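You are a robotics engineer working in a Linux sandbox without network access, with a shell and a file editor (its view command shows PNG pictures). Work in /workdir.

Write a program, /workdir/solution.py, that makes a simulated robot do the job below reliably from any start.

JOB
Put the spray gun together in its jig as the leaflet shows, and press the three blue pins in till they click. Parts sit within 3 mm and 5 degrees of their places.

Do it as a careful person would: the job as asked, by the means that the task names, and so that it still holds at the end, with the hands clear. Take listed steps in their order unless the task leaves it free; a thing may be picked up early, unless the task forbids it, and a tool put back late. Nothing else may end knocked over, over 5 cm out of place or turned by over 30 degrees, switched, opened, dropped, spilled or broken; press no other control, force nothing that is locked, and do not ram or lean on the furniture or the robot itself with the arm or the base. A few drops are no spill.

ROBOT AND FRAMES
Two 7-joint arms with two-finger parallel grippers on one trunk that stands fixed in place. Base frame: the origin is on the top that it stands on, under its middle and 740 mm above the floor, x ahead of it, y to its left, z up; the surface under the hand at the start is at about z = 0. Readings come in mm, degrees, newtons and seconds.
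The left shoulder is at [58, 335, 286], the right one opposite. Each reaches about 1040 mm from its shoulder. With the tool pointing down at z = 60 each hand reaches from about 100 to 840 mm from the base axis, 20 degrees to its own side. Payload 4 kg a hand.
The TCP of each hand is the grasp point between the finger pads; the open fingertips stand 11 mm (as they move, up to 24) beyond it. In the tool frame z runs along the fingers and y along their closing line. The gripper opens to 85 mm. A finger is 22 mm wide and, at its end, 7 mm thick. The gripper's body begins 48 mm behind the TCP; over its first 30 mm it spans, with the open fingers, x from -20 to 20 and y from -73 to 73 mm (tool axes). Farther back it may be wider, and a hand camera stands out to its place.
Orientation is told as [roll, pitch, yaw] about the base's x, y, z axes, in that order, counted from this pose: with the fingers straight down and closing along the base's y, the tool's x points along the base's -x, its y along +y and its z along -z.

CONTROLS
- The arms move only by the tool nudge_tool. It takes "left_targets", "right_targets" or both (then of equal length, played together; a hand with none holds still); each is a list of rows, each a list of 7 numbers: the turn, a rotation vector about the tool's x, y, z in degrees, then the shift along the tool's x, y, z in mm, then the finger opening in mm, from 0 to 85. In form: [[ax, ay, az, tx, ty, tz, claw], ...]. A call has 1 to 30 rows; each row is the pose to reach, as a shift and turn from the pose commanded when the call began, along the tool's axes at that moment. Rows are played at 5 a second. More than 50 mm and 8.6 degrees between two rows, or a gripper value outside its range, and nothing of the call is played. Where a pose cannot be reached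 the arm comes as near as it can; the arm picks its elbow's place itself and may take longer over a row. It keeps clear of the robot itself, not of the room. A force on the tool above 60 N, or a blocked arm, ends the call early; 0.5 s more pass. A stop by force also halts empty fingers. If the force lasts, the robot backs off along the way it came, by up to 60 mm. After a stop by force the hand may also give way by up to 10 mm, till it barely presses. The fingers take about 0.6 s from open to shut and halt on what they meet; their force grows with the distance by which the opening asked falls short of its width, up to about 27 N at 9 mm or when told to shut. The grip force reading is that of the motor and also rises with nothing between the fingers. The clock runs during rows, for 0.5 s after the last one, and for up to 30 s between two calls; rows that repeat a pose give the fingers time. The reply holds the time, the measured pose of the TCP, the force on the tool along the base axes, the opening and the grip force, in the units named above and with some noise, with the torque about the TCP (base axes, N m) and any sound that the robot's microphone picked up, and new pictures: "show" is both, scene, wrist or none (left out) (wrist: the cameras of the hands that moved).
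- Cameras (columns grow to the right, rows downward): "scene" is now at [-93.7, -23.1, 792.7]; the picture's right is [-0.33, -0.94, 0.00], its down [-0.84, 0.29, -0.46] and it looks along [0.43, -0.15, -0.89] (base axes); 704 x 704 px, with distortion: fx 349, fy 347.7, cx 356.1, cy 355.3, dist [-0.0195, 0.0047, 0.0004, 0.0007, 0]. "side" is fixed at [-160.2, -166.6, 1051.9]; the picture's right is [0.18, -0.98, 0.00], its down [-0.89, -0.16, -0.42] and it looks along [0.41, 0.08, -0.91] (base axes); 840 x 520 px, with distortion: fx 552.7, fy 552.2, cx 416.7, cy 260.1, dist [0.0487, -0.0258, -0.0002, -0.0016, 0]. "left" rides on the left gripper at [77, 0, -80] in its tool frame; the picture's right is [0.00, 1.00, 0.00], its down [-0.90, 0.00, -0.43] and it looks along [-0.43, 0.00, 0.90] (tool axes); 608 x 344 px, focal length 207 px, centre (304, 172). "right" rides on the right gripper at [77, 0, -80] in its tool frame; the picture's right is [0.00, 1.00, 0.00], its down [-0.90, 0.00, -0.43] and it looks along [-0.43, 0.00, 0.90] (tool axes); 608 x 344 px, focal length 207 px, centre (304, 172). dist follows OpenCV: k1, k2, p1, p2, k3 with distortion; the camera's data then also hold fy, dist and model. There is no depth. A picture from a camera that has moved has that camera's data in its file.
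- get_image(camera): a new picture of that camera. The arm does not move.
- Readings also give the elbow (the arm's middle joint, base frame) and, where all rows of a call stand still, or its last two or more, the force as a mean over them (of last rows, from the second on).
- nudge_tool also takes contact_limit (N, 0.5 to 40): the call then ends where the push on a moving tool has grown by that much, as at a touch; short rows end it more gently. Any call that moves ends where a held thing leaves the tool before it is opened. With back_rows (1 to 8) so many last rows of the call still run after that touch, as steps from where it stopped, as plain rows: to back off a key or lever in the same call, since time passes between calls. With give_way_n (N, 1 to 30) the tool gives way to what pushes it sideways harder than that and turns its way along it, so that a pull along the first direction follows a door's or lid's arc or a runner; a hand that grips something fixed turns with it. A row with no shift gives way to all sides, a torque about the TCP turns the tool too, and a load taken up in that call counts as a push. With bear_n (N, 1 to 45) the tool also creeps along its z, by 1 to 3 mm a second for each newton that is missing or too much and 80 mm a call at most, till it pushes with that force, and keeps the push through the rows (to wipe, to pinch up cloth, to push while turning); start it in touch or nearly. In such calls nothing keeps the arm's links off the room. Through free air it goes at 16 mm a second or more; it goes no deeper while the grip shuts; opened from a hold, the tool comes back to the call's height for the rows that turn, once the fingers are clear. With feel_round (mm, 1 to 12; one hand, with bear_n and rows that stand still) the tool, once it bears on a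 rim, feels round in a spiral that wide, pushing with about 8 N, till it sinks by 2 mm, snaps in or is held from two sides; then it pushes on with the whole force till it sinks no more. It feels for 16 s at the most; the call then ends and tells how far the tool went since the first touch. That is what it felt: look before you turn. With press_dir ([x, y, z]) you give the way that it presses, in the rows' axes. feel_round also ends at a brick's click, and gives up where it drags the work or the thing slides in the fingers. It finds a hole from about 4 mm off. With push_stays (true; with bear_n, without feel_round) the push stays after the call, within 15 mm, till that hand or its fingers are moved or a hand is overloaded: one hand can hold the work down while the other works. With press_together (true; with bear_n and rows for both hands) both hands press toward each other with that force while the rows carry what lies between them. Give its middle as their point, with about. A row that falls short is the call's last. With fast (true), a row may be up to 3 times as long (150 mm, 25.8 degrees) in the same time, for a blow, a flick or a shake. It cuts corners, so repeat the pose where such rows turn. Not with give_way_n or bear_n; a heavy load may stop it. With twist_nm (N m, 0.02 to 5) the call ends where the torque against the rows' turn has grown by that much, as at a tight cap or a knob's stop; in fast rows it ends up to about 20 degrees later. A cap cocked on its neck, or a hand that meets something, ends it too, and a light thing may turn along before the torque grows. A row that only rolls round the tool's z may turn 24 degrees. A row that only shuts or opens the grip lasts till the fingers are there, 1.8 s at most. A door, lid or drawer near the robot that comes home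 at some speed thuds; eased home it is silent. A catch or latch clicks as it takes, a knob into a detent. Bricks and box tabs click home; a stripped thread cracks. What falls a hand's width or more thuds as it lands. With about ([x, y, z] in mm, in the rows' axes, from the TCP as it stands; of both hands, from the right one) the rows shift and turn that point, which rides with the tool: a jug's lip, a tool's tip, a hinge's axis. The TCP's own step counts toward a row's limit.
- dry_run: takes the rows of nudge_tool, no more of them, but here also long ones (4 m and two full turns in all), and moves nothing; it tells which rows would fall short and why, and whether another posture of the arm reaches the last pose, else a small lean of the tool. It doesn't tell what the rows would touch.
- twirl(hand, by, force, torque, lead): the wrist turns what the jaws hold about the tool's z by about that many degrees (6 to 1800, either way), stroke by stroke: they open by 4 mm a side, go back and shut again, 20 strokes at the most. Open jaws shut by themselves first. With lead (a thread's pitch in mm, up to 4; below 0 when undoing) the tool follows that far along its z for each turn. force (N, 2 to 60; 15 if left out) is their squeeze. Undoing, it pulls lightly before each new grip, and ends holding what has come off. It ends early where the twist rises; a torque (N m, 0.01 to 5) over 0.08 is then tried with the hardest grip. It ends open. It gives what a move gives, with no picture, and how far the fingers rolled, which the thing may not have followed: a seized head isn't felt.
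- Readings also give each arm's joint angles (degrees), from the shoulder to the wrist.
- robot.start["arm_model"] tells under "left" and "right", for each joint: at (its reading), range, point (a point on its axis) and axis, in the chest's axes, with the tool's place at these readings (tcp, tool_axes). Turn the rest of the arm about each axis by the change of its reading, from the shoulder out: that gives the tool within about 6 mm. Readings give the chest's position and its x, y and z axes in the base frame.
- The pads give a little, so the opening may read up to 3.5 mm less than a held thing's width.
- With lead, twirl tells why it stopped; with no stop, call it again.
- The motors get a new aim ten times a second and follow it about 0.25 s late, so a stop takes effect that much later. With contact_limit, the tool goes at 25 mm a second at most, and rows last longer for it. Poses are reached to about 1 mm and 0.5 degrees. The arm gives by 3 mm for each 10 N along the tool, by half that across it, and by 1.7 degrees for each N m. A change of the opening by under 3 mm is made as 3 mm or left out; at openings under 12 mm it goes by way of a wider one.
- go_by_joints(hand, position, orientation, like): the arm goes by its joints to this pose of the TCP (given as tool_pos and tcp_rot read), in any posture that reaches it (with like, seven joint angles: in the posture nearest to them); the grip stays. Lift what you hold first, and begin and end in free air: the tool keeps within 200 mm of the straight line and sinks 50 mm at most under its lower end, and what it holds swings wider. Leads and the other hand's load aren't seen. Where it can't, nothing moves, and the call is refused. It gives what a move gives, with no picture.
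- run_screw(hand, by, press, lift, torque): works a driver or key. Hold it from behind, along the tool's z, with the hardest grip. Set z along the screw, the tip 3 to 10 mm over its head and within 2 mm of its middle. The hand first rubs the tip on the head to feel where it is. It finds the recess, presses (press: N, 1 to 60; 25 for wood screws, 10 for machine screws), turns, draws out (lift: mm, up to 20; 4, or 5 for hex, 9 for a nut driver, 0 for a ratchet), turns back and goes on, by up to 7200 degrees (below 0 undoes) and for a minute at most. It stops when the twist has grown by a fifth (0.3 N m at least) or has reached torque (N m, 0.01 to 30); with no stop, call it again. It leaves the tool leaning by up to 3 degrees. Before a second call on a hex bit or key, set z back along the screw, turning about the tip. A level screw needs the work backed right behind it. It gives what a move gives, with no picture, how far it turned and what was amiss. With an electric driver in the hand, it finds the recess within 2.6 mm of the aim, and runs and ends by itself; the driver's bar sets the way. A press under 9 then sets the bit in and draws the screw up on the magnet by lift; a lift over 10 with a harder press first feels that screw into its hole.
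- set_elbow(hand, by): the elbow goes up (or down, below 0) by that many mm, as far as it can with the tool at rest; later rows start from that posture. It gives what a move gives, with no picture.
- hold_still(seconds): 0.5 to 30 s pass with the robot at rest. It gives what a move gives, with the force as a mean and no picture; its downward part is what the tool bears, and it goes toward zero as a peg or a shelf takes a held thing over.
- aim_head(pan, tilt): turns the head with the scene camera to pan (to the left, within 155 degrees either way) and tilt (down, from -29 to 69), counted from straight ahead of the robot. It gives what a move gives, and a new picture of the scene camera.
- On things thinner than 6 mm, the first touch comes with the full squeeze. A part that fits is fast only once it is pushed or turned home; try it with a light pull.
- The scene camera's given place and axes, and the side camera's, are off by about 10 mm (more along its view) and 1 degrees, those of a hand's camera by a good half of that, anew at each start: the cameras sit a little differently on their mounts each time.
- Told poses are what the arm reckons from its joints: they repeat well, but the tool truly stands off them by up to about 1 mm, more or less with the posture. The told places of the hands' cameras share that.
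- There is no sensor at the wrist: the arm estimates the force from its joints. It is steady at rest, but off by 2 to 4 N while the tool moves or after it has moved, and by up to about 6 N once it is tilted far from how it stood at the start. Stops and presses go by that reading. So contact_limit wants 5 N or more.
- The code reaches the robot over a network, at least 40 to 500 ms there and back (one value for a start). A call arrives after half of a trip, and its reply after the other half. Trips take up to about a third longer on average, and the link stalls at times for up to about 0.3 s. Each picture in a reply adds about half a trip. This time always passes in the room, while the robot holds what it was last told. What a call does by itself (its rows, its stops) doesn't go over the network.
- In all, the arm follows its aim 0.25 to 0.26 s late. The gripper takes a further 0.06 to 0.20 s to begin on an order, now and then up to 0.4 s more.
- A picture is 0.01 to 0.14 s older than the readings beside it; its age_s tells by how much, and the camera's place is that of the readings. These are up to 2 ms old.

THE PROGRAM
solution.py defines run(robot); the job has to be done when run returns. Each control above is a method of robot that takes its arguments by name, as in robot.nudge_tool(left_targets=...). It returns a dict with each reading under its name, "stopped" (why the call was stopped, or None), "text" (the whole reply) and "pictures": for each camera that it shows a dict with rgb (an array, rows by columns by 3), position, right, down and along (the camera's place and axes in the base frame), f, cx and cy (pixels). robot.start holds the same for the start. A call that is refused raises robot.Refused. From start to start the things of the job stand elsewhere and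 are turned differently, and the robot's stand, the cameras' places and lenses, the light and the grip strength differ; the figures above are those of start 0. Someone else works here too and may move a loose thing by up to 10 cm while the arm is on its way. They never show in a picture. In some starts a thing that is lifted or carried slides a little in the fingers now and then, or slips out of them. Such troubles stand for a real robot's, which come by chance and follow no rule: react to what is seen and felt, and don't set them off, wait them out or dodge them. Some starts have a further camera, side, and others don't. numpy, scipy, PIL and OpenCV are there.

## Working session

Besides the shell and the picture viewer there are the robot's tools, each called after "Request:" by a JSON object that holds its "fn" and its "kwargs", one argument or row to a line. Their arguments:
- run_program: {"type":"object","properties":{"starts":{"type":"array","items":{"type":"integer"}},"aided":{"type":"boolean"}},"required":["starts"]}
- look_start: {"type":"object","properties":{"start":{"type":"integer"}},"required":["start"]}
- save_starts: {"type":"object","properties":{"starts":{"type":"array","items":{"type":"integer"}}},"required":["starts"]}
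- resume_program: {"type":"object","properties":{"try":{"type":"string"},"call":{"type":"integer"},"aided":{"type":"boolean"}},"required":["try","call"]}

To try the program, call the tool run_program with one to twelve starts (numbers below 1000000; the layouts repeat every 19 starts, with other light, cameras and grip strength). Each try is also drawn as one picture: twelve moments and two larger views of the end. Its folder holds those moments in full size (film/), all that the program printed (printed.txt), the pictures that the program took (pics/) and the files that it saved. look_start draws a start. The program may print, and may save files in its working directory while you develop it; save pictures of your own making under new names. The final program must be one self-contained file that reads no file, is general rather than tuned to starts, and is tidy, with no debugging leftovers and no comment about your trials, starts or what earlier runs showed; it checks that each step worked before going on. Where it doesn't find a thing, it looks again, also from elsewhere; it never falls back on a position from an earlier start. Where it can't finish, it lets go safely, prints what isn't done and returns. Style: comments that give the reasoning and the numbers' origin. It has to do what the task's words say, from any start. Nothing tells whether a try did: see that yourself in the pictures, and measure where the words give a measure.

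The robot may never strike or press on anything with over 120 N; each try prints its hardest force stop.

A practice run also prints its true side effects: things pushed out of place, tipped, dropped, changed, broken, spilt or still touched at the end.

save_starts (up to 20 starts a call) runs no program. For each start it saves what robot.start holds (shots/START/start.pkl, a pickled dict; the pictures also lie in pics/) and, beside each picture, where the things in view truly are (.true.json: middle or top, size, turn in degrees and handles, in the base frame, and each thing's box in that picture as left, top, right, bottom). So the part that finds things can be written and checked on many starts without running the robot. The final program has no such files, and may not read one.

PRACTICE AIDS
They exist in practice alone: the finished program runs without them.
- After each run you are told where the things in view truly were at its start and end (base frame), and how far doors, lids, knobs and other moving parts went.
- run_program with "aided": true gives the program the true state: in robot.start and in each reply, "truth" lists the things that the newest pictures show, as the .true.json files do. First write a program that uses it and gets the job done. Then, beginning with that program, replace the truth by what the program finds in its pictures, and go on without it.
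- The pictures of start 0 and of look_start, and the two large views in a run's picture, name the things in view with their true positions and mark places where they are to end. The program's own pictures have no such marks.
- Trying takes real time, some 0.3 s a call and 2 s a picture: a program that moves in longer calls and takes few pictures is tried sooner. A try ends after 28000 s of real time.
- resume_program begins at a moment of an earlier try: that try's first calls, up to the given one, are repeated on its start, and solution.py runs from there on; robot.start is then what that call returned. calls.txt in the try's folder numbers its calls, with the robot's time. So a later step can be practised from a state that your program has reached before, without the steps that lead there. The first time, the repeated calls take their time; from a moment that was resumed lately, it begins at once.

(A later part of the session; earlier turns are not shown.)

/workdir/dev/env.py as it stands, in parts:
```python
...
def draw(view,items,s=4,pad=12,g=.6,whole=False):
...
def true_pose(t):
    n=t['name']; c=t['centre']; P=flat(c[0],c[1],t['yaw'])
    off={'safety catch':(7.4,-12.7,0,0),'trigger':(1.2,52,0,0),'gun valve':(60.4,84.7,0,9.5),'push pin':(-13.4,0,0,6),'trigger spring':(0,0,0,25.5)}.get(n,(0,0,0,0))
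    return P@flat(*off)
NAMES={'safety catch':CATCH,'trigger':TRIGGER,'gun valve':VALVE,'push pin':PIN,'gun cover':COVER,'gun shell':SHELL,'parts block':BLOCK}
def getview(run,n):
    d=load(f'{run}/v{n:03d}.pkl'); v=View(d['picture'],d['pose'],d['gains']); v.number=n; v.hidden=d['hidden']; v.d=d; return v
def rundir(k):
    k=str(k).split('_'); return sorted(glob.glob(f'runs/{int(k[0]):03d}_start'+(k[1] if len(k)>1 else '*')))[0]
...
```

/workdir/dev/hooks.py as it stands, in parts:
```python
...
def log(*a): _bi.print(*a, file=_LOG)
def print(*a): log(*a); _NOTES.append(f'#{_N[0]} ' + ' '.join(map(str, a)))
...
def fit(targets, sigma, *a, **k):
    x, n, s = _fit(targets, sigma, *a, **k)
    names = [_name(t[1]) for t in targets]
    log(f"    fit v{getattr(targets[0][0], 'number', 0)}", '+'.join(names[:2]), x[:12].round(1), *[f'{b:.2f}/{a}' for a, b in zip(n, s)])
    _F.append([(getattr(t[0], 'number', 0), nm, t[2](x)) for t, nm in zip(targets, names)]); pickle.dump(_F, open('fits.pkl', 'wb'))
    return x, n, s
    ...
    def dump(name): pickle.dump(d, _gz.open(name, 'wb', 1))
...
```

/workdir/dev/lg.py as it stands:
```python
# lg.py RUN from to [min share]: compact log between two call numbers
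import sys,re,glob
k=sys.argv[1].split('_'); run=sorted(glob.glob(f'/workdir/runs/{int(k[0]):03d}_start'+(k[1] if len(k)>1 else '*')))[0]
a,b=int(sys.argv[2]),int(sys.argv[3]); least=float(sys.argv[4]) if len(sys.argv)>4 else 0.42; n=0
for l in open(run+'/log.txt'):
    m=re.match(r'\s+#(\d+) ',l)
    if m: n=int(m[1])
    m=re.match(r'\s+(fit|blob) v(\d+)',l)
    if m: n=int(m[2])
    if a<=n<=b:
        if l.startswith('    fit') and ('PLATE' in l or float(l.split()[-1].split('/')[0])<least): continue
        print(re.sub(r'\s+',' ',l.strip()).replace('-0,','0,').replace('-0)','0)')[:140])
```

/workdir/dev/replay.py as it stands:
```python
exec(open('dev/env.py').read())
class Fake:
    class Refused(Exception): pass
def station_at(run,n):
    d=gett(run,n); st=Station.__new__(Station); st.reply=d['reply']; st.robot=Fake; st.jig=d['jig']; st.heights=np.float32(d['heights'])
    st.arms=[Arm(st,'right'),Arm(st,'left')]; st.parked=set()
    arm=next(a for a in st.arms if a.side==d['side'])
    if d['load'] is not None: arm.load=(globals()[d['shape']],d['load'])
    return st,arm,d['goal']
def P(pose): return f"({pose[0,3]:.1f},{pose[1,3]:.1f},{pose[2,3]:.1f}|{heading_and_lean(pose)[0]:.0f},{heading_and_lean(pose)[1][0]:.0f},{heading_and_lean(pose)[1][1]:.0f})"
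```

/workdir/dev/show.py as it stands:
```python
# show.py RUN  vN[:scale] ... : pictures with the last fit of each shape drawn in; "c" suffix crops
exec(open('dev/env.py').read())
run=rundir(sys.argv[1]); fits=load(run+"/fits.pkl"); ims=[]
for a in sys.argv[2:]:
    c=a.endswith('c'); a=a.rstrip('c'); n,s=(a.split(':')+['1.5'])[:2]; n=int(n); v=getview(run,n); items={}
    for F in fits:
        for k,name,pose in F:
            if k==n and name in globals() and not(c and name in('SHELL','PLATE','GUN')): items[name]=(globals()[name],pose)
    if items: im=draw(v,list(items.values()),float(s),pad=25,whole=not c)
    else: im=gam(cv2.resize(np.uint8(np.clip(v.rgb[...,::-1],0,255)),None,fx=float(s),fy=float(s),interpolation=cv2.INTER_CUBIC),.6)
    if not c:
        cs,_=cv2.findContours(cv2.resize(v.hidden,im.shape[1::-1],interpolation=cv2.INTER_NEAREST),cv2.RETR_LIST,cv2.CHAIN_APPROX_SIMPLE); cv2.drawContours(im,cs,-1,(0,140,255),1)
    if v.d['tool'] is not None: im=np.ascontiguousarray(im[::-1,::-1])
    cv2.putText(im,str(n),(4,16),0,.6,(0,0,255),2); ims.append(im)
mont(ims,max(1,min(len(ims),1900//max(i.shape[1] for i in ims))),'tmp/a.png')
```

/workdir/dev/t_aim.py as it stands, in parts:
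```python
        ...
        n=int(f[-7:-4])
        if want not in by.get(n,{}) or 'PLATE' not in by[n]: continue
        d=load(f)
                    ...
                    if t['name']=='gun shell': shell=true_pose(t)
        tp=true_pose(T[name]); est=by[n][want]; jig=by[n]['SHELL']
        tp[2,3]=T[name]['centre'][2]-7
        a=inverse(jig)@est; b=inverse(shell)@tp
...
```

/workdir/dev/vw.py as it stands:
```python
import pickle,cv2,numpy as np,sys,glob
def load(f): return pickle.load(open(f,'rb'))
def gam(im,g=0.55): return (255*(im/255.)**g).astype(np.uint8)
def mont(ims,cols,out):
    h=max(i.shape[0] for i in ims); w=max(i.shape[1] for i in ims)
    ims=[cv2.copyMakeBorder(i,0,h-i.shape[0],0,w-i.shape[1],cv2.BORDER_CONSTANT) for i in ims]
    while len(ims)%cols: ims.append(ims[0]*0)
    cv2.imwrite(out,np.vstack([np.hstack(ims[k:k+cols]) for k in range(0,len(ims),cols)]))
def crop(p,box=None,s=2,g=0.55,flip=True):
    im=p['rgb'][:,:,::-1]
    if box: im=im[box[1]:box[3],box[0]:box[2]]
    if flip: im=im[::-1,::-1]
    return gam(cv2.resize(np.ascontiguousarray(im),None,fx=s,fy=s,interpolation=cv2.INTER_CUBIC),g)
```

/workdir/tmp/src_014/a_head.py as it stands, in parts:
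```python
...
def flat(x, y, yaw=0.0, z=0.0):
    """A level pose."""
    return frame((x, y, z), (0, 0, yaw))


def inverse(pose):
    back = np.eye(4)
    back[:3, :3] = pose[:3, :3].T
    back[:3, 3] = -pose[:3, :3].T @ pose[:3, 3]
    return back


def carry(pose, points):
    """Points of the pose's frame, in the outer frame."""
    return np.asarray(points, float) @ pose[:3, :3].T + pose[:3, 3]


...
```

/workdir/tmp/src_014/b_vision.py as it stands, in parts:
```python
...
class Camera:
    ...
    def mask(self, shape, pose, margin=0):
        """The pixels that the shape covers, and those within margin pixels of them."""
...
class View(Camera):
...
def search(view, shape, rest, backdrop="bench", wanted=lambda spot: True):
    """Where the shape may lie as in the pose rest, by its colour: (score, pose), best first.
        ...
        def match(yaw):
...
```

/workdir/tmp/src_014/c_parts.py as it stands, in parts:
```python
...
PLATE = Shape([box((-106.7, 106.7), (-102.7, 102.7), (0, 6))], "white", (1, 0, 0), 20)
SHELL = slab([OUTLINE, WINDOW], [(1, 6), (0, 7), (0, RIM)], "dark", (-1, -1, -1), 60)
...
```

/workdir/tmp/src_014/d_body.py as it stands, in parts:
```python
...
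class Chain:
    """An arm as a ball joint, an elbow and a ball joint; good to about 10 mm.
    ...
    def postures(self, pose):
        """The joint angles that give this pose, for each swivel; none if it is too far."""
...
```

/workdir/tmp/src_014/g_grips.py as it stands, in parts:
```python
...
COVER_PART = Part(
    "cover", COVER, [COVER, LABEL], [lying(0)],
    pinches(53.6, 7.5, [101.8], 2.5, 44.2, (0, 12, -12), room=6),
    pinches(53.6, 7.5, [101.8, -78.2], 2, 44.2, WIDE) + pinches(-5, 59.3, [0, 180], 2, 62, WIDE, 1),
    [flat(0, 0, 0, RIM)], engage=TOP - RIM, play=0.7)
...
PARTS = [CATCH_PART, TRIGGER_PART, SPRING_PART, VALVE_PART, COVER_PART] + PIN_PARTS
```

```bash
cd /workdir && python3 dev/lg.py 15_17 160 196 0.6 | cut -c1-150; grep -h "lower" runs/015_*/log.txt | awk '{k=$2; a[k]=a[k]" "$NF} END {for (k in a) print k, a[k]}'; python3 dev/t_aim.py COVER 15
```

```text
#160 499s l nu (449.9,194.8,25.9|34,0,-5) gap 12.0 F[1, 2, 1]
TRUTH push pin [444, 191, 6, 130, 90]
#161 501s l nu (449.9,195.2,73.3|34,0,-5) gap 12.0 F[0, 2, 1] off[ 0.1 -0.2 -1.3]
TRUTH push pin [444, 191, 54, 130, 90]
#162 506s l go (384.1,152.4,73.6|-36,-9,34) q[56,63,57,86,-38,93,-134] off[ 0.3 0. -0.8]
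TRUTH push pin [368, 161, 63, -19, 128]
#163 516s l go (231.2,53.5,73.1|93,9,-23) q[42,44,-28,104,20,64,6] off[ 0.6 0. -0.7]
TRUTH push pin [228, 52, 52, -67, 72]
#164 519s l go (187.8,24.2,73.3|30,0,0) q[39,33,-38,125,37,34,45] off[ 0.6 -0.6 -0.6]
TRUTH push pin [180, 19, 54, 56, 95]
#165 523s l nu (187.8,24.5,26.1|30,0,0) gap 12.0 F[0, 2, 3] off[ 0.2 0. -0.8]
TRUTH push pin [180, 20, 7, 56, 95]
lower pin 2 short -0.0
#166 524s l nu (187.8,24.6,26.1|30,0,0) gap 18.4 F[0, 2, 2] off[ 1.6 -0.4 0.2]
TRUTH push pin [179, 19, 6, -62, 90]
#167 527s l nu (187.4,24.5,71.4|30,0,0) gap 85.2 F[-1, 1, -2]
TRUTH push pin [179, 19, 6, -75, 90]
fit v168 PIN [ 0.7 0.5 -0. -1.6 -0.7] 0.81/36
options (191.4,26.4,6.5|[ 6.3 1.8 -148.5]) 0 lD0:3.6 lD1:4.0 rD0:7.7 rD1:8.0
#169 535s l go (193.1,156.3,93.2|31,0,55) q[-14,50,-29,124,-18,53,151]
#171 538s l go (211.3,38.7,61.1|31,0,55) q[6,56,-25,114,-32,50,151]
fit v170 PIN+PIN [ -3.2 -1.6 0.9 0.2 -11.4] 0.59/27 0.80/35
#173 543s l nu (199.2,31.7,27.6|32,0,66) gap 26.0 F[-2, -2, 1] TOUCH
#174 545s l nu (199.2,32.1,27.7|32,0,66) gap 26.0 F[-1, -3, 2] TOUCH
Setback: the fingers don't get down to the pin 2.
#175 546s l nu (199.6,32.0,27.8|32,0,66) gap 32.0 F[-4, -2, 5]
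#176 550s l nu (214.4,40.6,61.0|32,0,66) gap 85.2 F[0, -1, 0]
===== pin 2 at call 176
options (189.1,25.4,5.6|[ -7.7 -2.2 -148.2]) 120 rD1:13.9 lD1:14.7 lF2:15.5 lF3:15.5
#177 557s l go (184.8,468.8,259.9|59,0,19) q[-120,32,-98,116,19,85,134]
#178 559s l go (172.6,640.8,339.7|70,0,0) q[-134,28,-96,96,28,88,146]
#179 567s r go (392.9,-197.7,168.2|169,0,16) q[82,17,63,128,-13,31,-22]
#180 574s r go (147.4,35.9,65.3|150,0,25) q[94,39,1,109,27,49,-144]
fit v181 PIN [ 0.4 0.5 -0. 0.6 -1. ] 1.00/36
fit v181 PIN [ 0.2 0.4 0. -0. -0. -0.1] 0.89/19
options (189.8,26.8,6.4|[ 5.8 1.7 -147.8]) 0 rD0:7.6 rD1:7.7 lD1:14.3 lD0:15.1
#182 579s r go (282.3,-45.3,72.3|32,0,56) q[63,70,42,70,-33,110,-164]
#184 587s r go (225.7,-94.6,55.7|132,68,-8) q[50,70,8,77,-13,102,-84] stopped (right hand): the force on the tool passed its limit at 60 N (
TRAVEL FAILED 183 (210.2,39.6,61.4|32,0,56) stopped (right hand): the force on the tool passed its limit at 60 N (the readings are from afte
Setback: stopped (right hand): the force on the tool passed its limit at 60 N (the readings are from after the stop).
===== pin 2 at call 184
options (189.8,26.8,6.4|[ 5.8 1.7 -147.8]) 120 rD1:15.2 rD0:16.6 rF2:17.1 rF3:17.1
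#185 590s r go (187.2,-8.4,111.1|125,27,12) q[75,41,16,95,-12,75,-110]
#186 593s r go (161.6,50.0,63.4|120,0,25) q[95,45,15,96,5,60,-145]
fit v187 PIN [ 0.3 0.4 -0. 0.6 -1.2] 1.00/36
fit v187 PIN [ 0.1 0.5 0. 0. -0. -0. ] 0.84/19
options (190.0,27.0,6.4|[ 5.6 1.6 -147.8]) 0 rD1:15.3 rD0:16.6 rF3:17.1 lD1:17.2
#188 598s r go (278.6,-47.6,78.4|32,0,48) q[67,64,44,79,-34,102,-163]
#190 600s r go (207.1,38.0,64.8|32,0,48) q[79,70,52,74,-48,109,-169]
fit v189 PIN+PIN [-0. -0.4 0.1 0.1 -6.1] 0.78/32 0.85/34
#192 606s r nu (197.8,31.7,24.3|32,0,53) gap 25.2 F[-2, -1, 2]
#193 607s r nu (197.8,31.7,24.4|32,0,53) gap 12.0 F[-2, -1, 2]
TRUTH push pin [179, 19, 6, -60, 90]
#194 610s r nu (198.2,32.2,72.4|32,0,53) gap 12.0 F[-2, 0, 0] off[0.4 0. 0.4]
TRUTH push pin [179, 20, 54, -60, 90]
#195 615s r go (350.1,-177.4,80.1|65,42,-17) q[8,46,14,109,-41,71,-80] off[1.1 0.3 0.2]
TRUTH push pin [336, -162, 60, -94, 44]
#196 618s r go (425.9,-282.6,82.9|89,0,-38) q[-33,40,-16,117,-38,44,-39] off[0.6 0.1 0.7]
TRUTH push pin [426, -264, 60, -87, 1]
trigger  2.0 1.8 2.6 2.2 2.4 1.9 1.7 0.7
safety  -0.2 -0.5 0.1 -0.2 0.3 -0.2 0.4
pin  0.6 -0.0 0.6 0.5 -0.0 0.6 0.2 0.5 1.3 0.1 0.6 -0.4 0.7 1.2 -0.6 4.2 5.7 0.7 -0.0 0.8 -0.0 1.2 0.8 -0.1 0.9 -0.2 0.2 -0.2 1.0 6.1 6.6 1.1 0.3
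spring  0.3 1.0 0.1 -0.4 0.1 -0.3
cover  2.9 0.7 0.5 0.4 0.4 0.6 0.5 0.4
valve  -0.1 1.9 0.8 0.5 0.4 0.7
015_start0  0
015_start13  0
015_start16  0
015_start17  0
015_start18  0
015_start3  0
```

```bash
cd /workdir && python3 dev/lg.py 15_0 92 106 0.6 | cut -c1-150; grep -h "PIN+PIN" runs/015_*/log.txt | cut -c1-100 | head -24
```

```text
sits safety catch True
sits trigger False
#93 302s r go (347.5,-187.9,131.4|138,0,19) q[83,22,51,130,2,31,-79]
#94 304s r go (339.0,-167.9,137.3|120,0,25) q[93,32,58,123,-3,43,-97]
fit v95 TRIGGER [ 0.1 0.3 0. -0. 0. -0.6] 0.96/137
sits trigger True
blob v92 (421.2,-178.1,20.1|[ -0. -0. -90.8]) moved [-0.5 -1.2] 0.7 coiled 0.75
sits spring True
fit v92 BRASS [-1.6 -0.5 0.2 -0.9 -1. 0.4] 0.90/115
sits valve True
#96 309s r go (358.3,-253.4,117.0|170,0,17) q[24,13,1,142,40,14,-71]
#97 317s r go (315.8,-433.8,68.6|-72,0,0) q[-61,35,-54,135,54,35,73]
fit v98 COVER+LABEL [-0.7 0.3 0.2 0. 0.1 -0. ] 0.87/466 1.00/131
fit v98 COVER+LABEL [-0.6 0.3 0.2 -0. 0.4 -0. ] 0.86/474 1.00/132
#99 321s r nu (315.1,-433.5,24.1|-72,0,0) gap 55.9 F[-1, -1, 2]
#100 323s r nu (315.1,-433.6,24.2|-72,0,0) gap 44.4 F[0, -1, 1]
#101 325s r nu (315.9,-433.4,71.9|-72,0,0) gap 44.4 F[0, 0, -3] off[-0.8 -0.9 -0.1]
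TRUTH gun cover [264, -448, 55, 7, 0]
#102 331s r go (373.9,-249.9,71.8|192,0,0) q[-1,28,-20,127,20,28,-23] off[-1.1 -0.7 -0.2]
TRUTH gun cover [365, -197, 55, -90, 0]
fit v103 COVER+LABEL [-0.4 -0.2 0.1 0.1 -0. -0.3] 0.73/427 1.00/204
#104 334s r nu (374.4,-249.9,47.1|192,0,0) gap 44.4 F[-1, 0, 0] off[-0.2 -0.2 0.6] TOUCH
TRUTH gun cover [366, -197, 30, -90, 0]
lower cover short 2.9
#105 336s r nu (374.2,-250.2,72.5|192,0,0) gap 44.4 F[0, -1, -2] off[-0.1 0.3 0.4]
TRUTH gun cover [366, -198, 55, -90, 0]
Setback: the cover doesn't go down to its place.
#106 342s r go (268.1,-32.7,72.0|192,0,0) q[41,31,-19,120,18,32,-61] off[ 0.1 -0.2 -0.1]
TRUTH gun cover [260, 20, 55, -90, 0]
    fit v134 PIN+PIN [-1.1 -0.7  0.4  0.6 -6.7] 0.71/34 0.88/34
    fit v168 PIN+PIN [-1.4  1.5  0.6  0.3 -6.4] 0.63/27 0.76/34
    fit v202 PIN+PIN [ 0.5 -0.6 -0.1 -0.2 -4.3] 0.89/28 0.97/34
    fit v137 PIN+PIN [ 1.1 -0.1  0.4  2.3 -5.6] 0.82/33 0.77/35
    fit v149 PIN+PIN [ 1.1 -0.1  0.3  0.4  3.7] 0.77/26 0.79/34
    fit v185 PIN+PIN [ 0.2 -0.3 -0.3  0.5  5. ] 0.91/32 0.97/33
    fit v209 PIN+PIN [-0.3  0.8 -0.3  1.  -2.6] 0.68/25 0.75/32
    fit v116 PIN+PIN [0.2 0.1 0.1 0.6 4.9] 0.96/26 0.94/32
    fit v148 PIN+PIN [-1.   0.6  0.8  0.4  3.4] 0.85/26 0.85/34
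    fit v170 PIN+PIN [ 0.2  0.5  0.6  0.1 -8. ] 0.86/28 0.89/35
    fit v129 PIN+PIN [ 0.7  0.8  0.1 -0.2  6.1] 0.88/25 1.00/34
    fit v170 PIN+PIN [ -3.2  -1.6   0.9   0.2 -11.4] 0.59/27 0.80/35
    fit v189 PIN+PIN [-0.  -0.4  0.1  0.1 -6.1] 0.78/32 0.85/34
    fit v224 PIN+PIN [ 0.5 -0.2  0.2 -0.2  5.6] 0.92/26 0.94/33
    fit v124 PIN+PIN [-0.   0.1  0.6 -2.  -3.6] 0.76/25 0.89/37
    fit v159 PIN+PIN [ 0.4 -0.4  0.4 -0.7  3.2] 0.92/26 0.94/31
    fit v194 PIN+PIN [-1.1 -1.7  0.4  2.1 -4.6] 0.75/24 0.81/31
    fit v110 PIN+PIN [ 0.  -0.7  1.  -0.  -6.3] 0.81/26 0.82/34
    fit v138 PIN+PIN [ 0.6  0.5  0.5  1.8 -5.9] 0.84/25 0.82/34
    fit v158 PIN+PIN [-0.4 -0.2  1.  -0.6 -6.1] 0.84/25 0.83/35
    fit v185 PIN+PIN [-0.1 -0.4  1.3 -0.4 -7.3] 0.81/31 0.83/35
```

```bash
cd /workdir && sed -n '183,186p;190,191p' runs/015_start17/calls.txt | cut -c1-330; python3 - <<'EOF'
import pickle
s=pickle.load(open('shots/0/start.pkl','rb'))
for k in ('left','right'): print(s['arm_model'][k]['range'])
EOF
cat > dev/t_like.py <<'EOF'
import re,glob,sys,ast,numpy as np,json
rows=[]
for run in sorted(sum([glob.glob(f'runs/{int(k):03d}_start*') for k in sys.argv[1:]],[])):
    likes=[]
    for l in open(run+'/calls.txt'):
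        m=re.search(r'like\W+([-\d., e]+)\]',l)
        if m: likes.append((l.split()[0],[float(x) for x in m[1].split(',')]))
    qs={}
    for l in open(run+'/log.txt'):
        m=re.match(r'\s+#(\d+) \d+s (.) go \S+ q(\[.*?\])',l)
        if m: qs[int(m[1])]=(m[2],json.loads(m[3]))
    for n,like in likes:
        n=int(re.sub(r'\D','',n))
        if n in qs: rows.append((np.abs(np.subtract(like,qs[n][1])).max(),run[5:],n,qs[n][0],np.round(like).astype(int).tolist(),qs[n][1]))
rows.sort(reverse=True); print(len(rows),np.quantile([r[0] for r in rows],[.5,.9,.99]).round(1))
for r in rows[:14]: print(round(r[0]),*r[1:])
EOF
python3 dev/t_like.py 12 13 15
```

```text
183 579.6 s get_image
184 586.8 s go_by_joints
185 590.5 s go_by_joints
186 593.3 s go_by_joints
190 600.0 s go_by_joints
191 600.3 s get_image
[[-175.0, 175.0], [-126.0, 126.0], [-175.0, 175.0], [2.0, 145.0], [-175.0, 175.0], [-117.0, 117.0], [-175.0, 175.0]]
[[-175.0, 175.0], [-126.0, 126.0], [-175.0, 175.0], [2.0, 145.0], [-175.0, 175.0], [-117.0, 117.0], [-175.0, 175.0]]Traceback (most recent call last):
  File "/workdir/dev/t_like.py", line 15, in <module>
    rows.sort(reverse=True); print(len(rows),np.quantile([r[0] for r in rows],[.5,.9,.99]).round(1))
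                                             ~~~~~~~~~~~^^^^^^^^^^^^^^^^^^^^^^^^^^^^^^^^^^
    return _quantile_unchecked(
        a, q, axis, out, overwrite_input, method, keepdims, weights)
    return _ureduce(a,
                    func=_quantile_ureduce_func,
    ...<5 lines>...
                    overwrite_input=overwrite_input,
                    method=method)
    r = func(a, **kwargs)
    result = _quantile(arr,
                       quantiles=q,
    ...<2 lines>...
                       out=out,
                       weights=wgt)
    slices_having_nans = np.isnan(arr[-1, ...])
                                  ~~~^^^^^^^^^
IndexError: index -1 is out of bounds for axis 0 with size 0
```

```bash
cd /workdir && cat dev/t_way2.py; python3 - <<'EOF'
import sys; sys.argv=['x']
exec(open('dev/env.py').read())
d=pickle.load(gzip.open('runs/015_start17/x183.pkl.gz'))
s=load('shots/17/start.pkl'); ch=Chain(s,'right')
print(d['reply']['right_joint angles']); print(ch.postures(d['goal']).round(0))
EOF
```

```text
exec(open('dev/replay.py').read())
def gett(run,n): return pickle.load(gzip.open(sorted(glob.glob(f'{run}/[xt]{n:03d}.pkl.gz'))[-1]))
def explain(st,arm,goal):
    room=st.room(arm,LOOSE); skin=arm.skin()
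    print(arm.side,P(arm.pose),arm.joints,'->',P(goal),'goal cost %.1f plain %.1f rub %.1f'%(arm.cost(goal,room,skin),arm.cost(goal,st.room(arm),skin),room.rub(carry(goal,skin))))
    po=arm.chain.postures(goal)
    if len(po):
        b=arm.chain.forward(po)[1]
        print('  headroom',room.headroom(b[:,3:]).astype(int),'\n  slack',np.minimum(po-arm.chain.low,arm.chain.high-po).min(1).astype(int))
    for poses in arm.paths(goal,room):
        rubs=np.array([room.rub(carry(p,skin)) for p in poses]); extra=rubs.max()-max(rubs[0],rubs[-1])+rubs[1:-1].mean()
        print(f' {len(poses)}:{extra:.0f},{arm.thread(poses,room)[1]:.0f}',end='')
    print()
if __name__=='__main__':
    for a in sys.argv[1:]:
        r,n=a.split(':'); explain(*station_at(rundir(r),int(n)))
[63.0, 70.4, 42.2, 70.2, -33.3, 110.5, -164.2]
[[  80.   90.   79.   64.  -67.  134. -159.]
 [  79.   85.   70.   64.  -62.  128. -163.]
 [  77.   81.   61.   64.  -56.  123. -166.]
 [  75.   77.   52.   64.  -50.  118. -171.]
 [  72.   74.   42.   64.  -44.  114. -175.]
 [  68.   71.   32.   64.  -38.  110.  180.]
 [  64.   69.   21.   64.  -32.  106.  175.]
 [  59.   68.   11.   64.  -25.  103.  169.]
 [  54.   68.    0.   64.  -18.  101.  163.]
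 [  49.   68.  -11.   64.  -11.  100.  158.]
 [  45.   69.  -21.   64.   -4.   99.  151.]
 [  40.   71.  -32.   64.    3.   99.  145.]
 [  36.   74.  -42.   64.   10.   99.  139.]
 [  33.   77.  -52.   64.   17.  101.  133.]
 [  31.   81.  -61.   64.   23.  103.  127.]
 [  29.   85.  -70.   64.   30.  106.  122.]
 [  28.   90.  -79.   64.   36.  109.  117.]]
```

```bash
cd /workdir && sed -i "s/if want not in by.get(n,{}) or 'PLATE' not in by\[n\]: continue/if want not in by.get(n,{}): continue/; s/jig=by\[n\]\['SHELL'\]/jig=by[n].get('SHELL')/; s/        tp\[2,3\]=T/        jig=d['jig'] if jig is None else jig\n        if np.linalg.norm((tp-shell)[:2,3])>(8 if want=='COVER' else 200): continue\n        tp[2,3]=T/" dev/t_aim.py && python3 dev/t_aim.py COVER 15; grep -h "v92 PLATE\|v95 PLATE\|v92 TRIG" runs/015_start0/log.txt; python3 dev/show.py 15_0 92 103
```

```text
015_start0 103: rel[ 0.7 -1.9] 0.4 jig[-1.4  2.6] -0.2 load[-0.7  0.7 -0.2] | 123: rel[0.5 0.7] -0.2 jig[-1.4  0.5] -0.1 load[-0.9  1.2  0.5] 2
015_start13 113: rel[ 0.1 -1.7] 0.0 jig[-0.2  0.3] 0.2 load[-0.1 -1.4  0.6] 1
015_start16 95: rel[-0.1 -1.4] 0.3 jig[-0.3  1.1] -0.1 load[-0.4 -0.3 -0.1] 1
015_start17 106: rel[-0.1 -1.7] -0.3 jig[-1.7  2. ] -0.0 load[-1.8  0.3  0.1] 1
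015_start18 115: rel[-0.1 -1.1] -0.2 jig[-1.   1.4] -0.0 load[-1.1  0.3 -0.2] 1
015_start3 98: rel[0.1 0.2] 0.1 jig[-0.4 -0.1] -0.2 load[-0.4  0.  -0. ] 1
    fit v92 PLATE+SHELL [-0.7  0.7  0.2  0.1 -0.7  1.1 -0.3  0.8] 0.99/275 0.66/359
    fit v92 PLATE+SHELL [-0.7  0.7  0.2  0.1 -0.7  1.1 -0.3  0.8] 0.99/275 0.66/358
    fit v92 TRIGGER [-2.5 -0.1  0.   0.   0.  -0. ] 0.54/146
    fit v95 PLATE+SHELL [-0.3  0.2  0.3 -0.5 -0.6 -0.4 -0.1  0.3] 1.00/260 0.86/258
    fit v92 PLATE+SHELL [-0.7  0.7  0.2  0.1 -0.7  1.1 -0.3  0.8] 0.99/275 0.66/359
    fit v92 PLATE+SHELL [-0.7  0.7  0.2  0.1 -0.7  1.1 -0.3  0.8] 0.99/275 0.66/358
    fit v92 PLATE+SHELL [-0.7  0.7  0.2  0.1 -0.7  1.1 -0.3  0.8] 0.99/275 0.66/358
```

View /workdir/tmp/a.png

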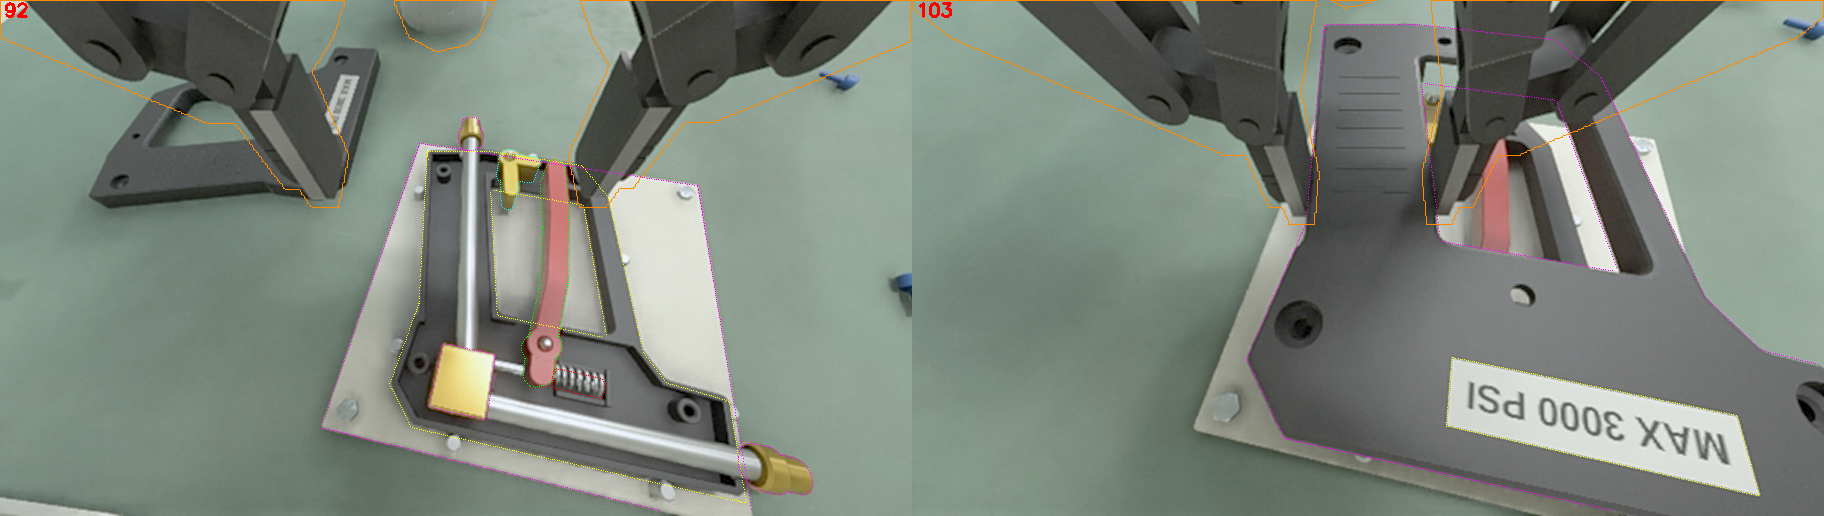

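```bash
cd /workdir && cat > tmp/z.py <<'EOF'
exec(open('dev/env.py').read())
run=rundir(sys.argv[1]); n=int(sys.argv[2]); v=getview(run,n); fits=load(run+'/fits.pkl'); it={}
for F in fits:
    for k,name,pose in F:
        if k==n and name in('SHELL','PLATE'): it[name]=(globals()[name],pose)
im=draw(v,list(it.values()),4.4,pad=4,g=.7)
cv2.imwrite('tmp/a.png',im[::-1,::-1])
EOF
python3 tmp/z.py 15_0 92
```

```text
(no output)
```

View /workdir/tmp/a.png

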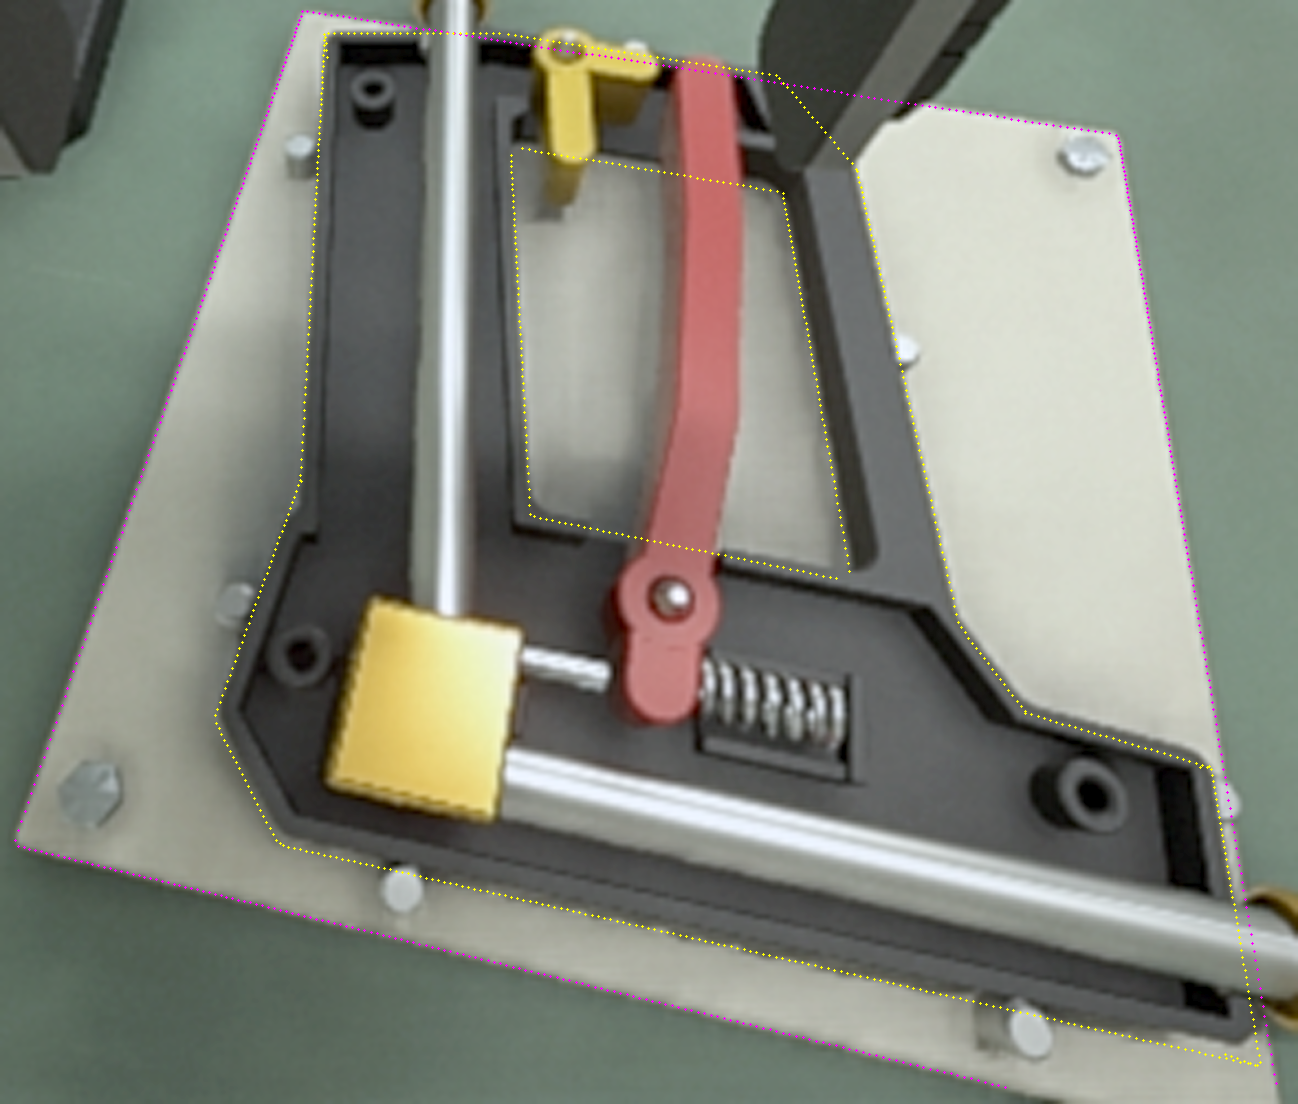

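```bash
cd /workdir && cat > dev/t_play.py <<'EOF'
exec(open('dev/env.py').read())
import re
out=[]
for run in sorted(sum([glob.glob(f'runs/{k:03d}_start*') for k in (12,13,15)],[])):
    fits=load(run+'/fits.pkl'); by={}
    for F in fits:
        if len(F)==2 and F[0][1]=='PLATE': by.setdefault(F[0][0],F)
    seq=[]
    for n,F in sorted(by.items()):
        d=load(f'{run}/v{n:03d}.pkl'); T=[t for t in d['truth'] or [] if t['name']=='gun shell']
        out.append((run,n,F[1][1],T[0] if T else None))
        if T: seq.append((*T[0]['centre'][:2],T[0]['yaw']))
    print(run[5:],[tuple(int(a) for a in np.subtract(k,seq[0]))+(len(list(g)),) for k,g in itertools.groupby(seq)])
pickle.dump(out,open('tmp/jigviews.pkl','wb')); print(len(out))
EOF
python3 dev/t_play.py | tr -d ' ' | cut -c1-170
```

```text
012_start10[(0,0,0,3),(1,0,0,4),(0,1,0,5),(1,1,0,1),(1,0,0,1),(0,0,0,4),(1,0,0,1)]
012_start11[(0,0,0,7),(0,1,0,7),(0,0,0,1),(0,1,0,1),(0,0,0,7),(0,1,0,1),(0,0,0,1),(0,1,0,7),(0,0,0,1)]
012_start12[(0,0,0,1),(0,0,360,6),(0,-1,360,3),(0,0,0,2),(1,0,360,4),(1,0,0,2),(1,0,360,3),(1,0,0,1),(1,-1,0,1)]
012_start13[(0,0,0,3)]
012_start14[(0,0,0,7),(0,1,0,9),(0,0,0,11)]
012_start15[(0,0,0,3),(1,0,0,4),(0,1,0,5),(0,0,0,5),(0,1,0,10)]
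012_start16[(0,0,0,1),(0,1,0,2),(1,1,0,2),(0,1,0,2),(0,0,0,19)]
012_start17[(0,0,0,10),(0,1,0,3),(0,0,0,2),(1,0,0,2)]
012_start6[(0,0,0,3),(1,0,0,4),(0,1,0,9),(0,0,0,1),(0,1,0,1),(1,0,0,9)]
012_start7[(0,0,0,3),(1,0,0,4),(0,1,0,13),(0,0,0,1),(0,1,0,1)]
012_start8[(0,0,0,3),(1,0,0,4),(0,1,0,8),(0,0,1,1),(0,0,0,4),(0,1,0,1)]
012_start9[(0,0,0,3),(1,0,0,4),(0,1,0,10),(0,0,0,1),(0,1,0,3)]
013_start13[(0,0,0,7),(0,1,0,9),(1,0,0,2),(0,0,0,3),(1,0,0,1)]
013_start14[(0,0,0,3),(1,0,0,4),(0,1,0,4),(0,0,0,7)]
013_start15[(0,0,0,6),(1,0,0,2),(0,1,0,3),(1,1,0,3),(0,1,0,1),(1,0,0,4)]
013_start16[]
013_start17[(0,0,0,7),(0,1,0,12),(0,1,-1,1)]
013_start18[(0,0,0,7),(0,1,0,8),(0,0,0,10)]
015_start0[(0,0,0,3),(0,1,0,15)]
015_start13[(0,0,0,5),(1,0,0,2),(0,1,0,2),(1,1,0,4),(0,1,0,3)]
015_start16[(0,0,0,8),(0,1,0,5),(1,1,0,7)]
015_start17[(0,0,0,8),(0,1,0,5),(1,1,0,4),(0,1,0,5)]
015_start18[(0,0,0,7),(0,1,0,6),(0,0,0,4),(0,1,-1,1)]
015_start3[(0,0,0,7),(0,1,0,4),(0,0,0,7)]
482
```

```bash
cd /workdir && cat > dev/t_jigfit.py <<'EOF'
exec(open('dev/env.py').read())
items=[i for i in load('tmp/jigviews.pkl') if i[2]=='SHELL' and i[3]]
first={}
for run,n,name,T in items: first.setdefault(run,T)
def prep(run,n):
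    v=getview(run,n); d=v.d; hidden=v.hidden.copy()
    for k in d['fitted']:
        p=PARTS[k]
        if p is not COVER_PART: hidden|=v.mask(p.shape,d['jig']@p.places[0],4)
    cur=PARTS[min(len(d['fitted']),7)]
    hidden|=v.mask(cur.shape,d['tool']@d['load'],5) if d['load'] is not None else v.mask(cur.shape,d['jig']@cur.places[0],4)*np.uint8(cur is not COVER_PART)
    return v,hidden,d['plate']
def joint(v,hidden,plate,reaches=(4,2.5,2,1.5),sig=(1.5,1.5,.7,.7,.5,.5,.3,.5),shell=SHELL,vs=None):
    return fit([(v,PLATE,lambda x:plate@flat(*x[:4]),hidden|v.mask(SHELL,plate,2)),(vs or v,shell,lambda x:plate@flat(*x[:4])@flat(*x[4:]),hidden)],sig,reaches)
def logv(v,k=10):
    import copy; w=copy.copy(v); w.rgb=np.float32(90*np.log(np.maximum(v.rgb,0)+k)); return w
def staged(v,hidden,plate,vs=None,reaches=(2.5,2,1.5)):
    x,c,s=fit([(v,PLATE,lambda x:plate@flat(*x[:4]),hidden|v.mask(SHELL,plate,2))],(1.5,1.5,.7,.7),(4,2.5,2))
    return joint(v,hidden,plate@flat(*x),reaches,vs=vs)
V={'now':joint,'log':lambda v,h,p:joint(v,h,p,vs=logv(v)),'staged':staged,'stagedlog':lambda v,h,p:staged(v,h,p,logv(v)),
   'short':lambda v,h,p:staged(v,h,p,logv(v),(1.5,1.5,1))}
if __name__=='__main__':
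  R={k:[] for k in V}; keys=[]
  for run,n,name,T in items:
    v,h,plate=prep(run,n)
    if len(v.d['fitted'])==4 and v.d['load'] is not None: continue
    true=(inverse(true_pose(first[run]))@true_pose(T))[:2,3]; keys.append((run[5:],n))
    for k,f in V.items():
        x,c,s=f(v,h,plate); R[k].append([*(x[4:6]-true),x[6],x[7],s[1],c[1]])
  for k,r in R.items():
    r=np.array(r); e=np.linalg.norm(r[:,:2]-np.median(r[:,:2],0),axis=1)
    print(k,len(r),'mean',r.mean(0),'sd',r.std(0)[:5],'>1:',(e>1).sum(),'>1.4:',(e>1.4).sum(),'bad',r[keys.index(('015_start0',92))])
EOF
time python3 dev/t_jigfit.py
```

```text
now 264 mean [  0.3   -0.51  -0.07   0.38   0.77 329.52] sd [0.64 0.62 0.12 0.39 0.17] >1: 35 >1.4: 31 bad [  0.28   1.08  -0.28   0.8    0.66 359.  ]
log 264 mean [  0.26  -0.37  -0.07   0.14   0.77 329.04] sd [0.6  0.83 0.12 0.49 0.17] >1: 53 >1.4: 41 bad [  0.25   1.02  -0.22   0.48   0.65 357.  ]
staged 264 mean [  0.29  -0.53  -0.06   0.37   0.77 329.43] sd [0.6  0.5  0.11 0.41 0.18] >1: 28 >1.4: 24 bad [  0.47  -0.41  -0.03   0.62   0.69 349.  ]
stagedlog 264 mean [  0.27  -0.48  -0.06   0.16   0.77 328.8 ] sd [0.58 0.56 0.11 0.47 0.18] >1: 35 >1.4: 25 bad [  0.49  -0.38  -0.03   0.44   0.68 346.  ]
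short 264 mean [  0.28  -0.46  -0.05   0.15   0.76 328.65] sd [0.55 0.46 0.11 0.41 0.19] >1: 29 >1.4: 21 bad [  0.49  -0.39   0.01   0.37   0.68 349.  ]
real	0m52.328s
user	0m51.345s
sys	0m0.558s
```

```bash
cd /workdir && cat > tmp/q.py <<'EOF'
import sys; sys.argv=['x']
src=open('dev/t_jigfit.py').read().replace("if __name__=='__main__':","if 0:"); exec(src)
R={k:[] for k in ('now','staged','short')}; keys=[]
for run,n,name,T in items:
    v,h,plate=prep(run,n)
    if len(v.d['fitted'])==4 and v.d['load'] is not None: continue
    true=(inverse(true_pose(first[run]))@true_pose(T))[:2,3]
    cam=carry(inverse(plate),v.eye)
    keys.append((run[5:],n,len(v.d['fitted']),v.d['load'] is not None,*true.round(),*cam.round()))
    for k in R:
        x,c,s=V[k](v,h,plate); R[k].append([*x[4:7],x[7],s[1],c[1]])
pickle.dump((keys,R),open('tmp/jf.pkl','wb'))
import collections
G=collections.defaultdict(list)
for i,k in enumerate(keys): G[k[2],k[3]].append(i)
for g,I in sorted(G.items()):
    t=np.array([keys[i][4:6] for i in I])
    print(g,len(I),'cam',np.median([keys[i][6:] for i in I],0),'true',t.mean(0),*[f"\n    {k} {np.mean(np.array(R[k])[I],0)[:5]} sd {np.std(np.array(R[k])[I][:,:2]-t,0)}" for k in R])
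EOF
python3 tmp/q.py
```

```text
(0, False) 23 cam [  44. -132.  177.] true [-0.04  0.  ] 
    now [ 0.03 -0.68 -0.01  0.24  0.88] sd [0.22 0.35] 
    staged [ 0.03 -0.68 -0.01  0.25  0.88] sd [0.22 0.35] 
    short [ 0.01 -0.48 -0.01 -0.03  0.85] sd [0.23 0.32]
(0, True) 27 cam [  45. -135.  168.] true [0. 0.] 
    now [-0.26 -0.52 -0.06  0.32  0.93] sd [0.09 0.21] 
    staged [-0.26 -0.52 -0.06  0.33  0.93] sd [0.09 0.22] 
    short [-0.29 -0.28 -0.06  0.01  0.89] sd [0.1 0.2]
(1, False) 23 cam [  5.  87. 165.] true [-0.09  0.39] 
    now [ 0.07 -0.12 -0.07  0.54  0.76] sd [0.22 0.33] 
    staged [ 0.07 -0.12 -0.07  0.55  0.75] sd [0.23 0.33] 
    short [ 0.09 -0.11 -0.05  0.31  0.76] sd [0.22 0.34]
(1, True) 25 cam [  6.  91. 155.] true [-0.04  0.  ] 
    now [ 0.08 -0.36 -0.08  0.6   0.7 ] sd [0.2  0.63] 
    staged [ 0.1  -0.53 -0.06  0.6   0.7 ] sd [0.21 0.2 ] 
    short [ 0.08 -0.47 -0.05  0.38  0.73] sd [0.19 0.23]
(2, False) 22 cam [ 58.   53.5 169. ] true [-0.09  0.41] 
    now [ 0.1  -0.17 -0.05  0.59  0.84] sd [0.35 0.35] 
    staged [ 0.1  -0.17 -0.05  0.59  0.84] sd [0.35 0.35] 
    short [ 0.11 -0.17 -0.05  0.31  0.81] sd [0.34 0.34]
(2, True) 23 cam [ 58.  53. 155.] true [-0.09  0.43] 
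    now [ 0.13 -0.14 -0.01  0.59  0.84] sd [0.39 0.33] 
    staged [ 0.12 -0.14 -0.01  0.59  0.84] sd [0.39 0.33] 
    short [ 0.14 -0.16 -0.01  0.38  0.82] sd [0.38 0.33]
(3, False) 27 cam [ 30.  98. 168.] true [-0.89  0.  ] 
    now [-0.7  -0.43 -0.07  0.41  0.7 ] sd [0.29 0.53] 
    staged [-0.68 -0.5  -0.07  0.42  0.69] sd [0.25 0.34] 
    short [-0.66 -0.49 -0.06  0.2   0.7 ] sd [0.24 0.34]
(3, True) 22 cam [ 32.   99.5 160. ] true [-0.09  0.41] 
    now [ 0.04 -0.72 -0.11  0.29  0.71] sd [0.23 0.5 ] 
    staged [ 0.05 -0.68 -0.11  0.32  0.7 ] sd [0.23 0.52] 
    short [ 0.06 -0.61 -0.06  0.14  0.69] sd [0.23 0.64]
(4, False) 72 cam [  2.   5. 198.] true [-0.92  0.08] 
    now [-0.08 -0.22 -0.11  0.21  0.72] sd [0.93 0.86] 
    staged [-0.11 -0.21 -0.06  0.16  0.71] sd [0.85 0.67] 
    short [-0.16 -0.14 -0.05 -0.01  0.7 ] sd [0.74 0.51]
```

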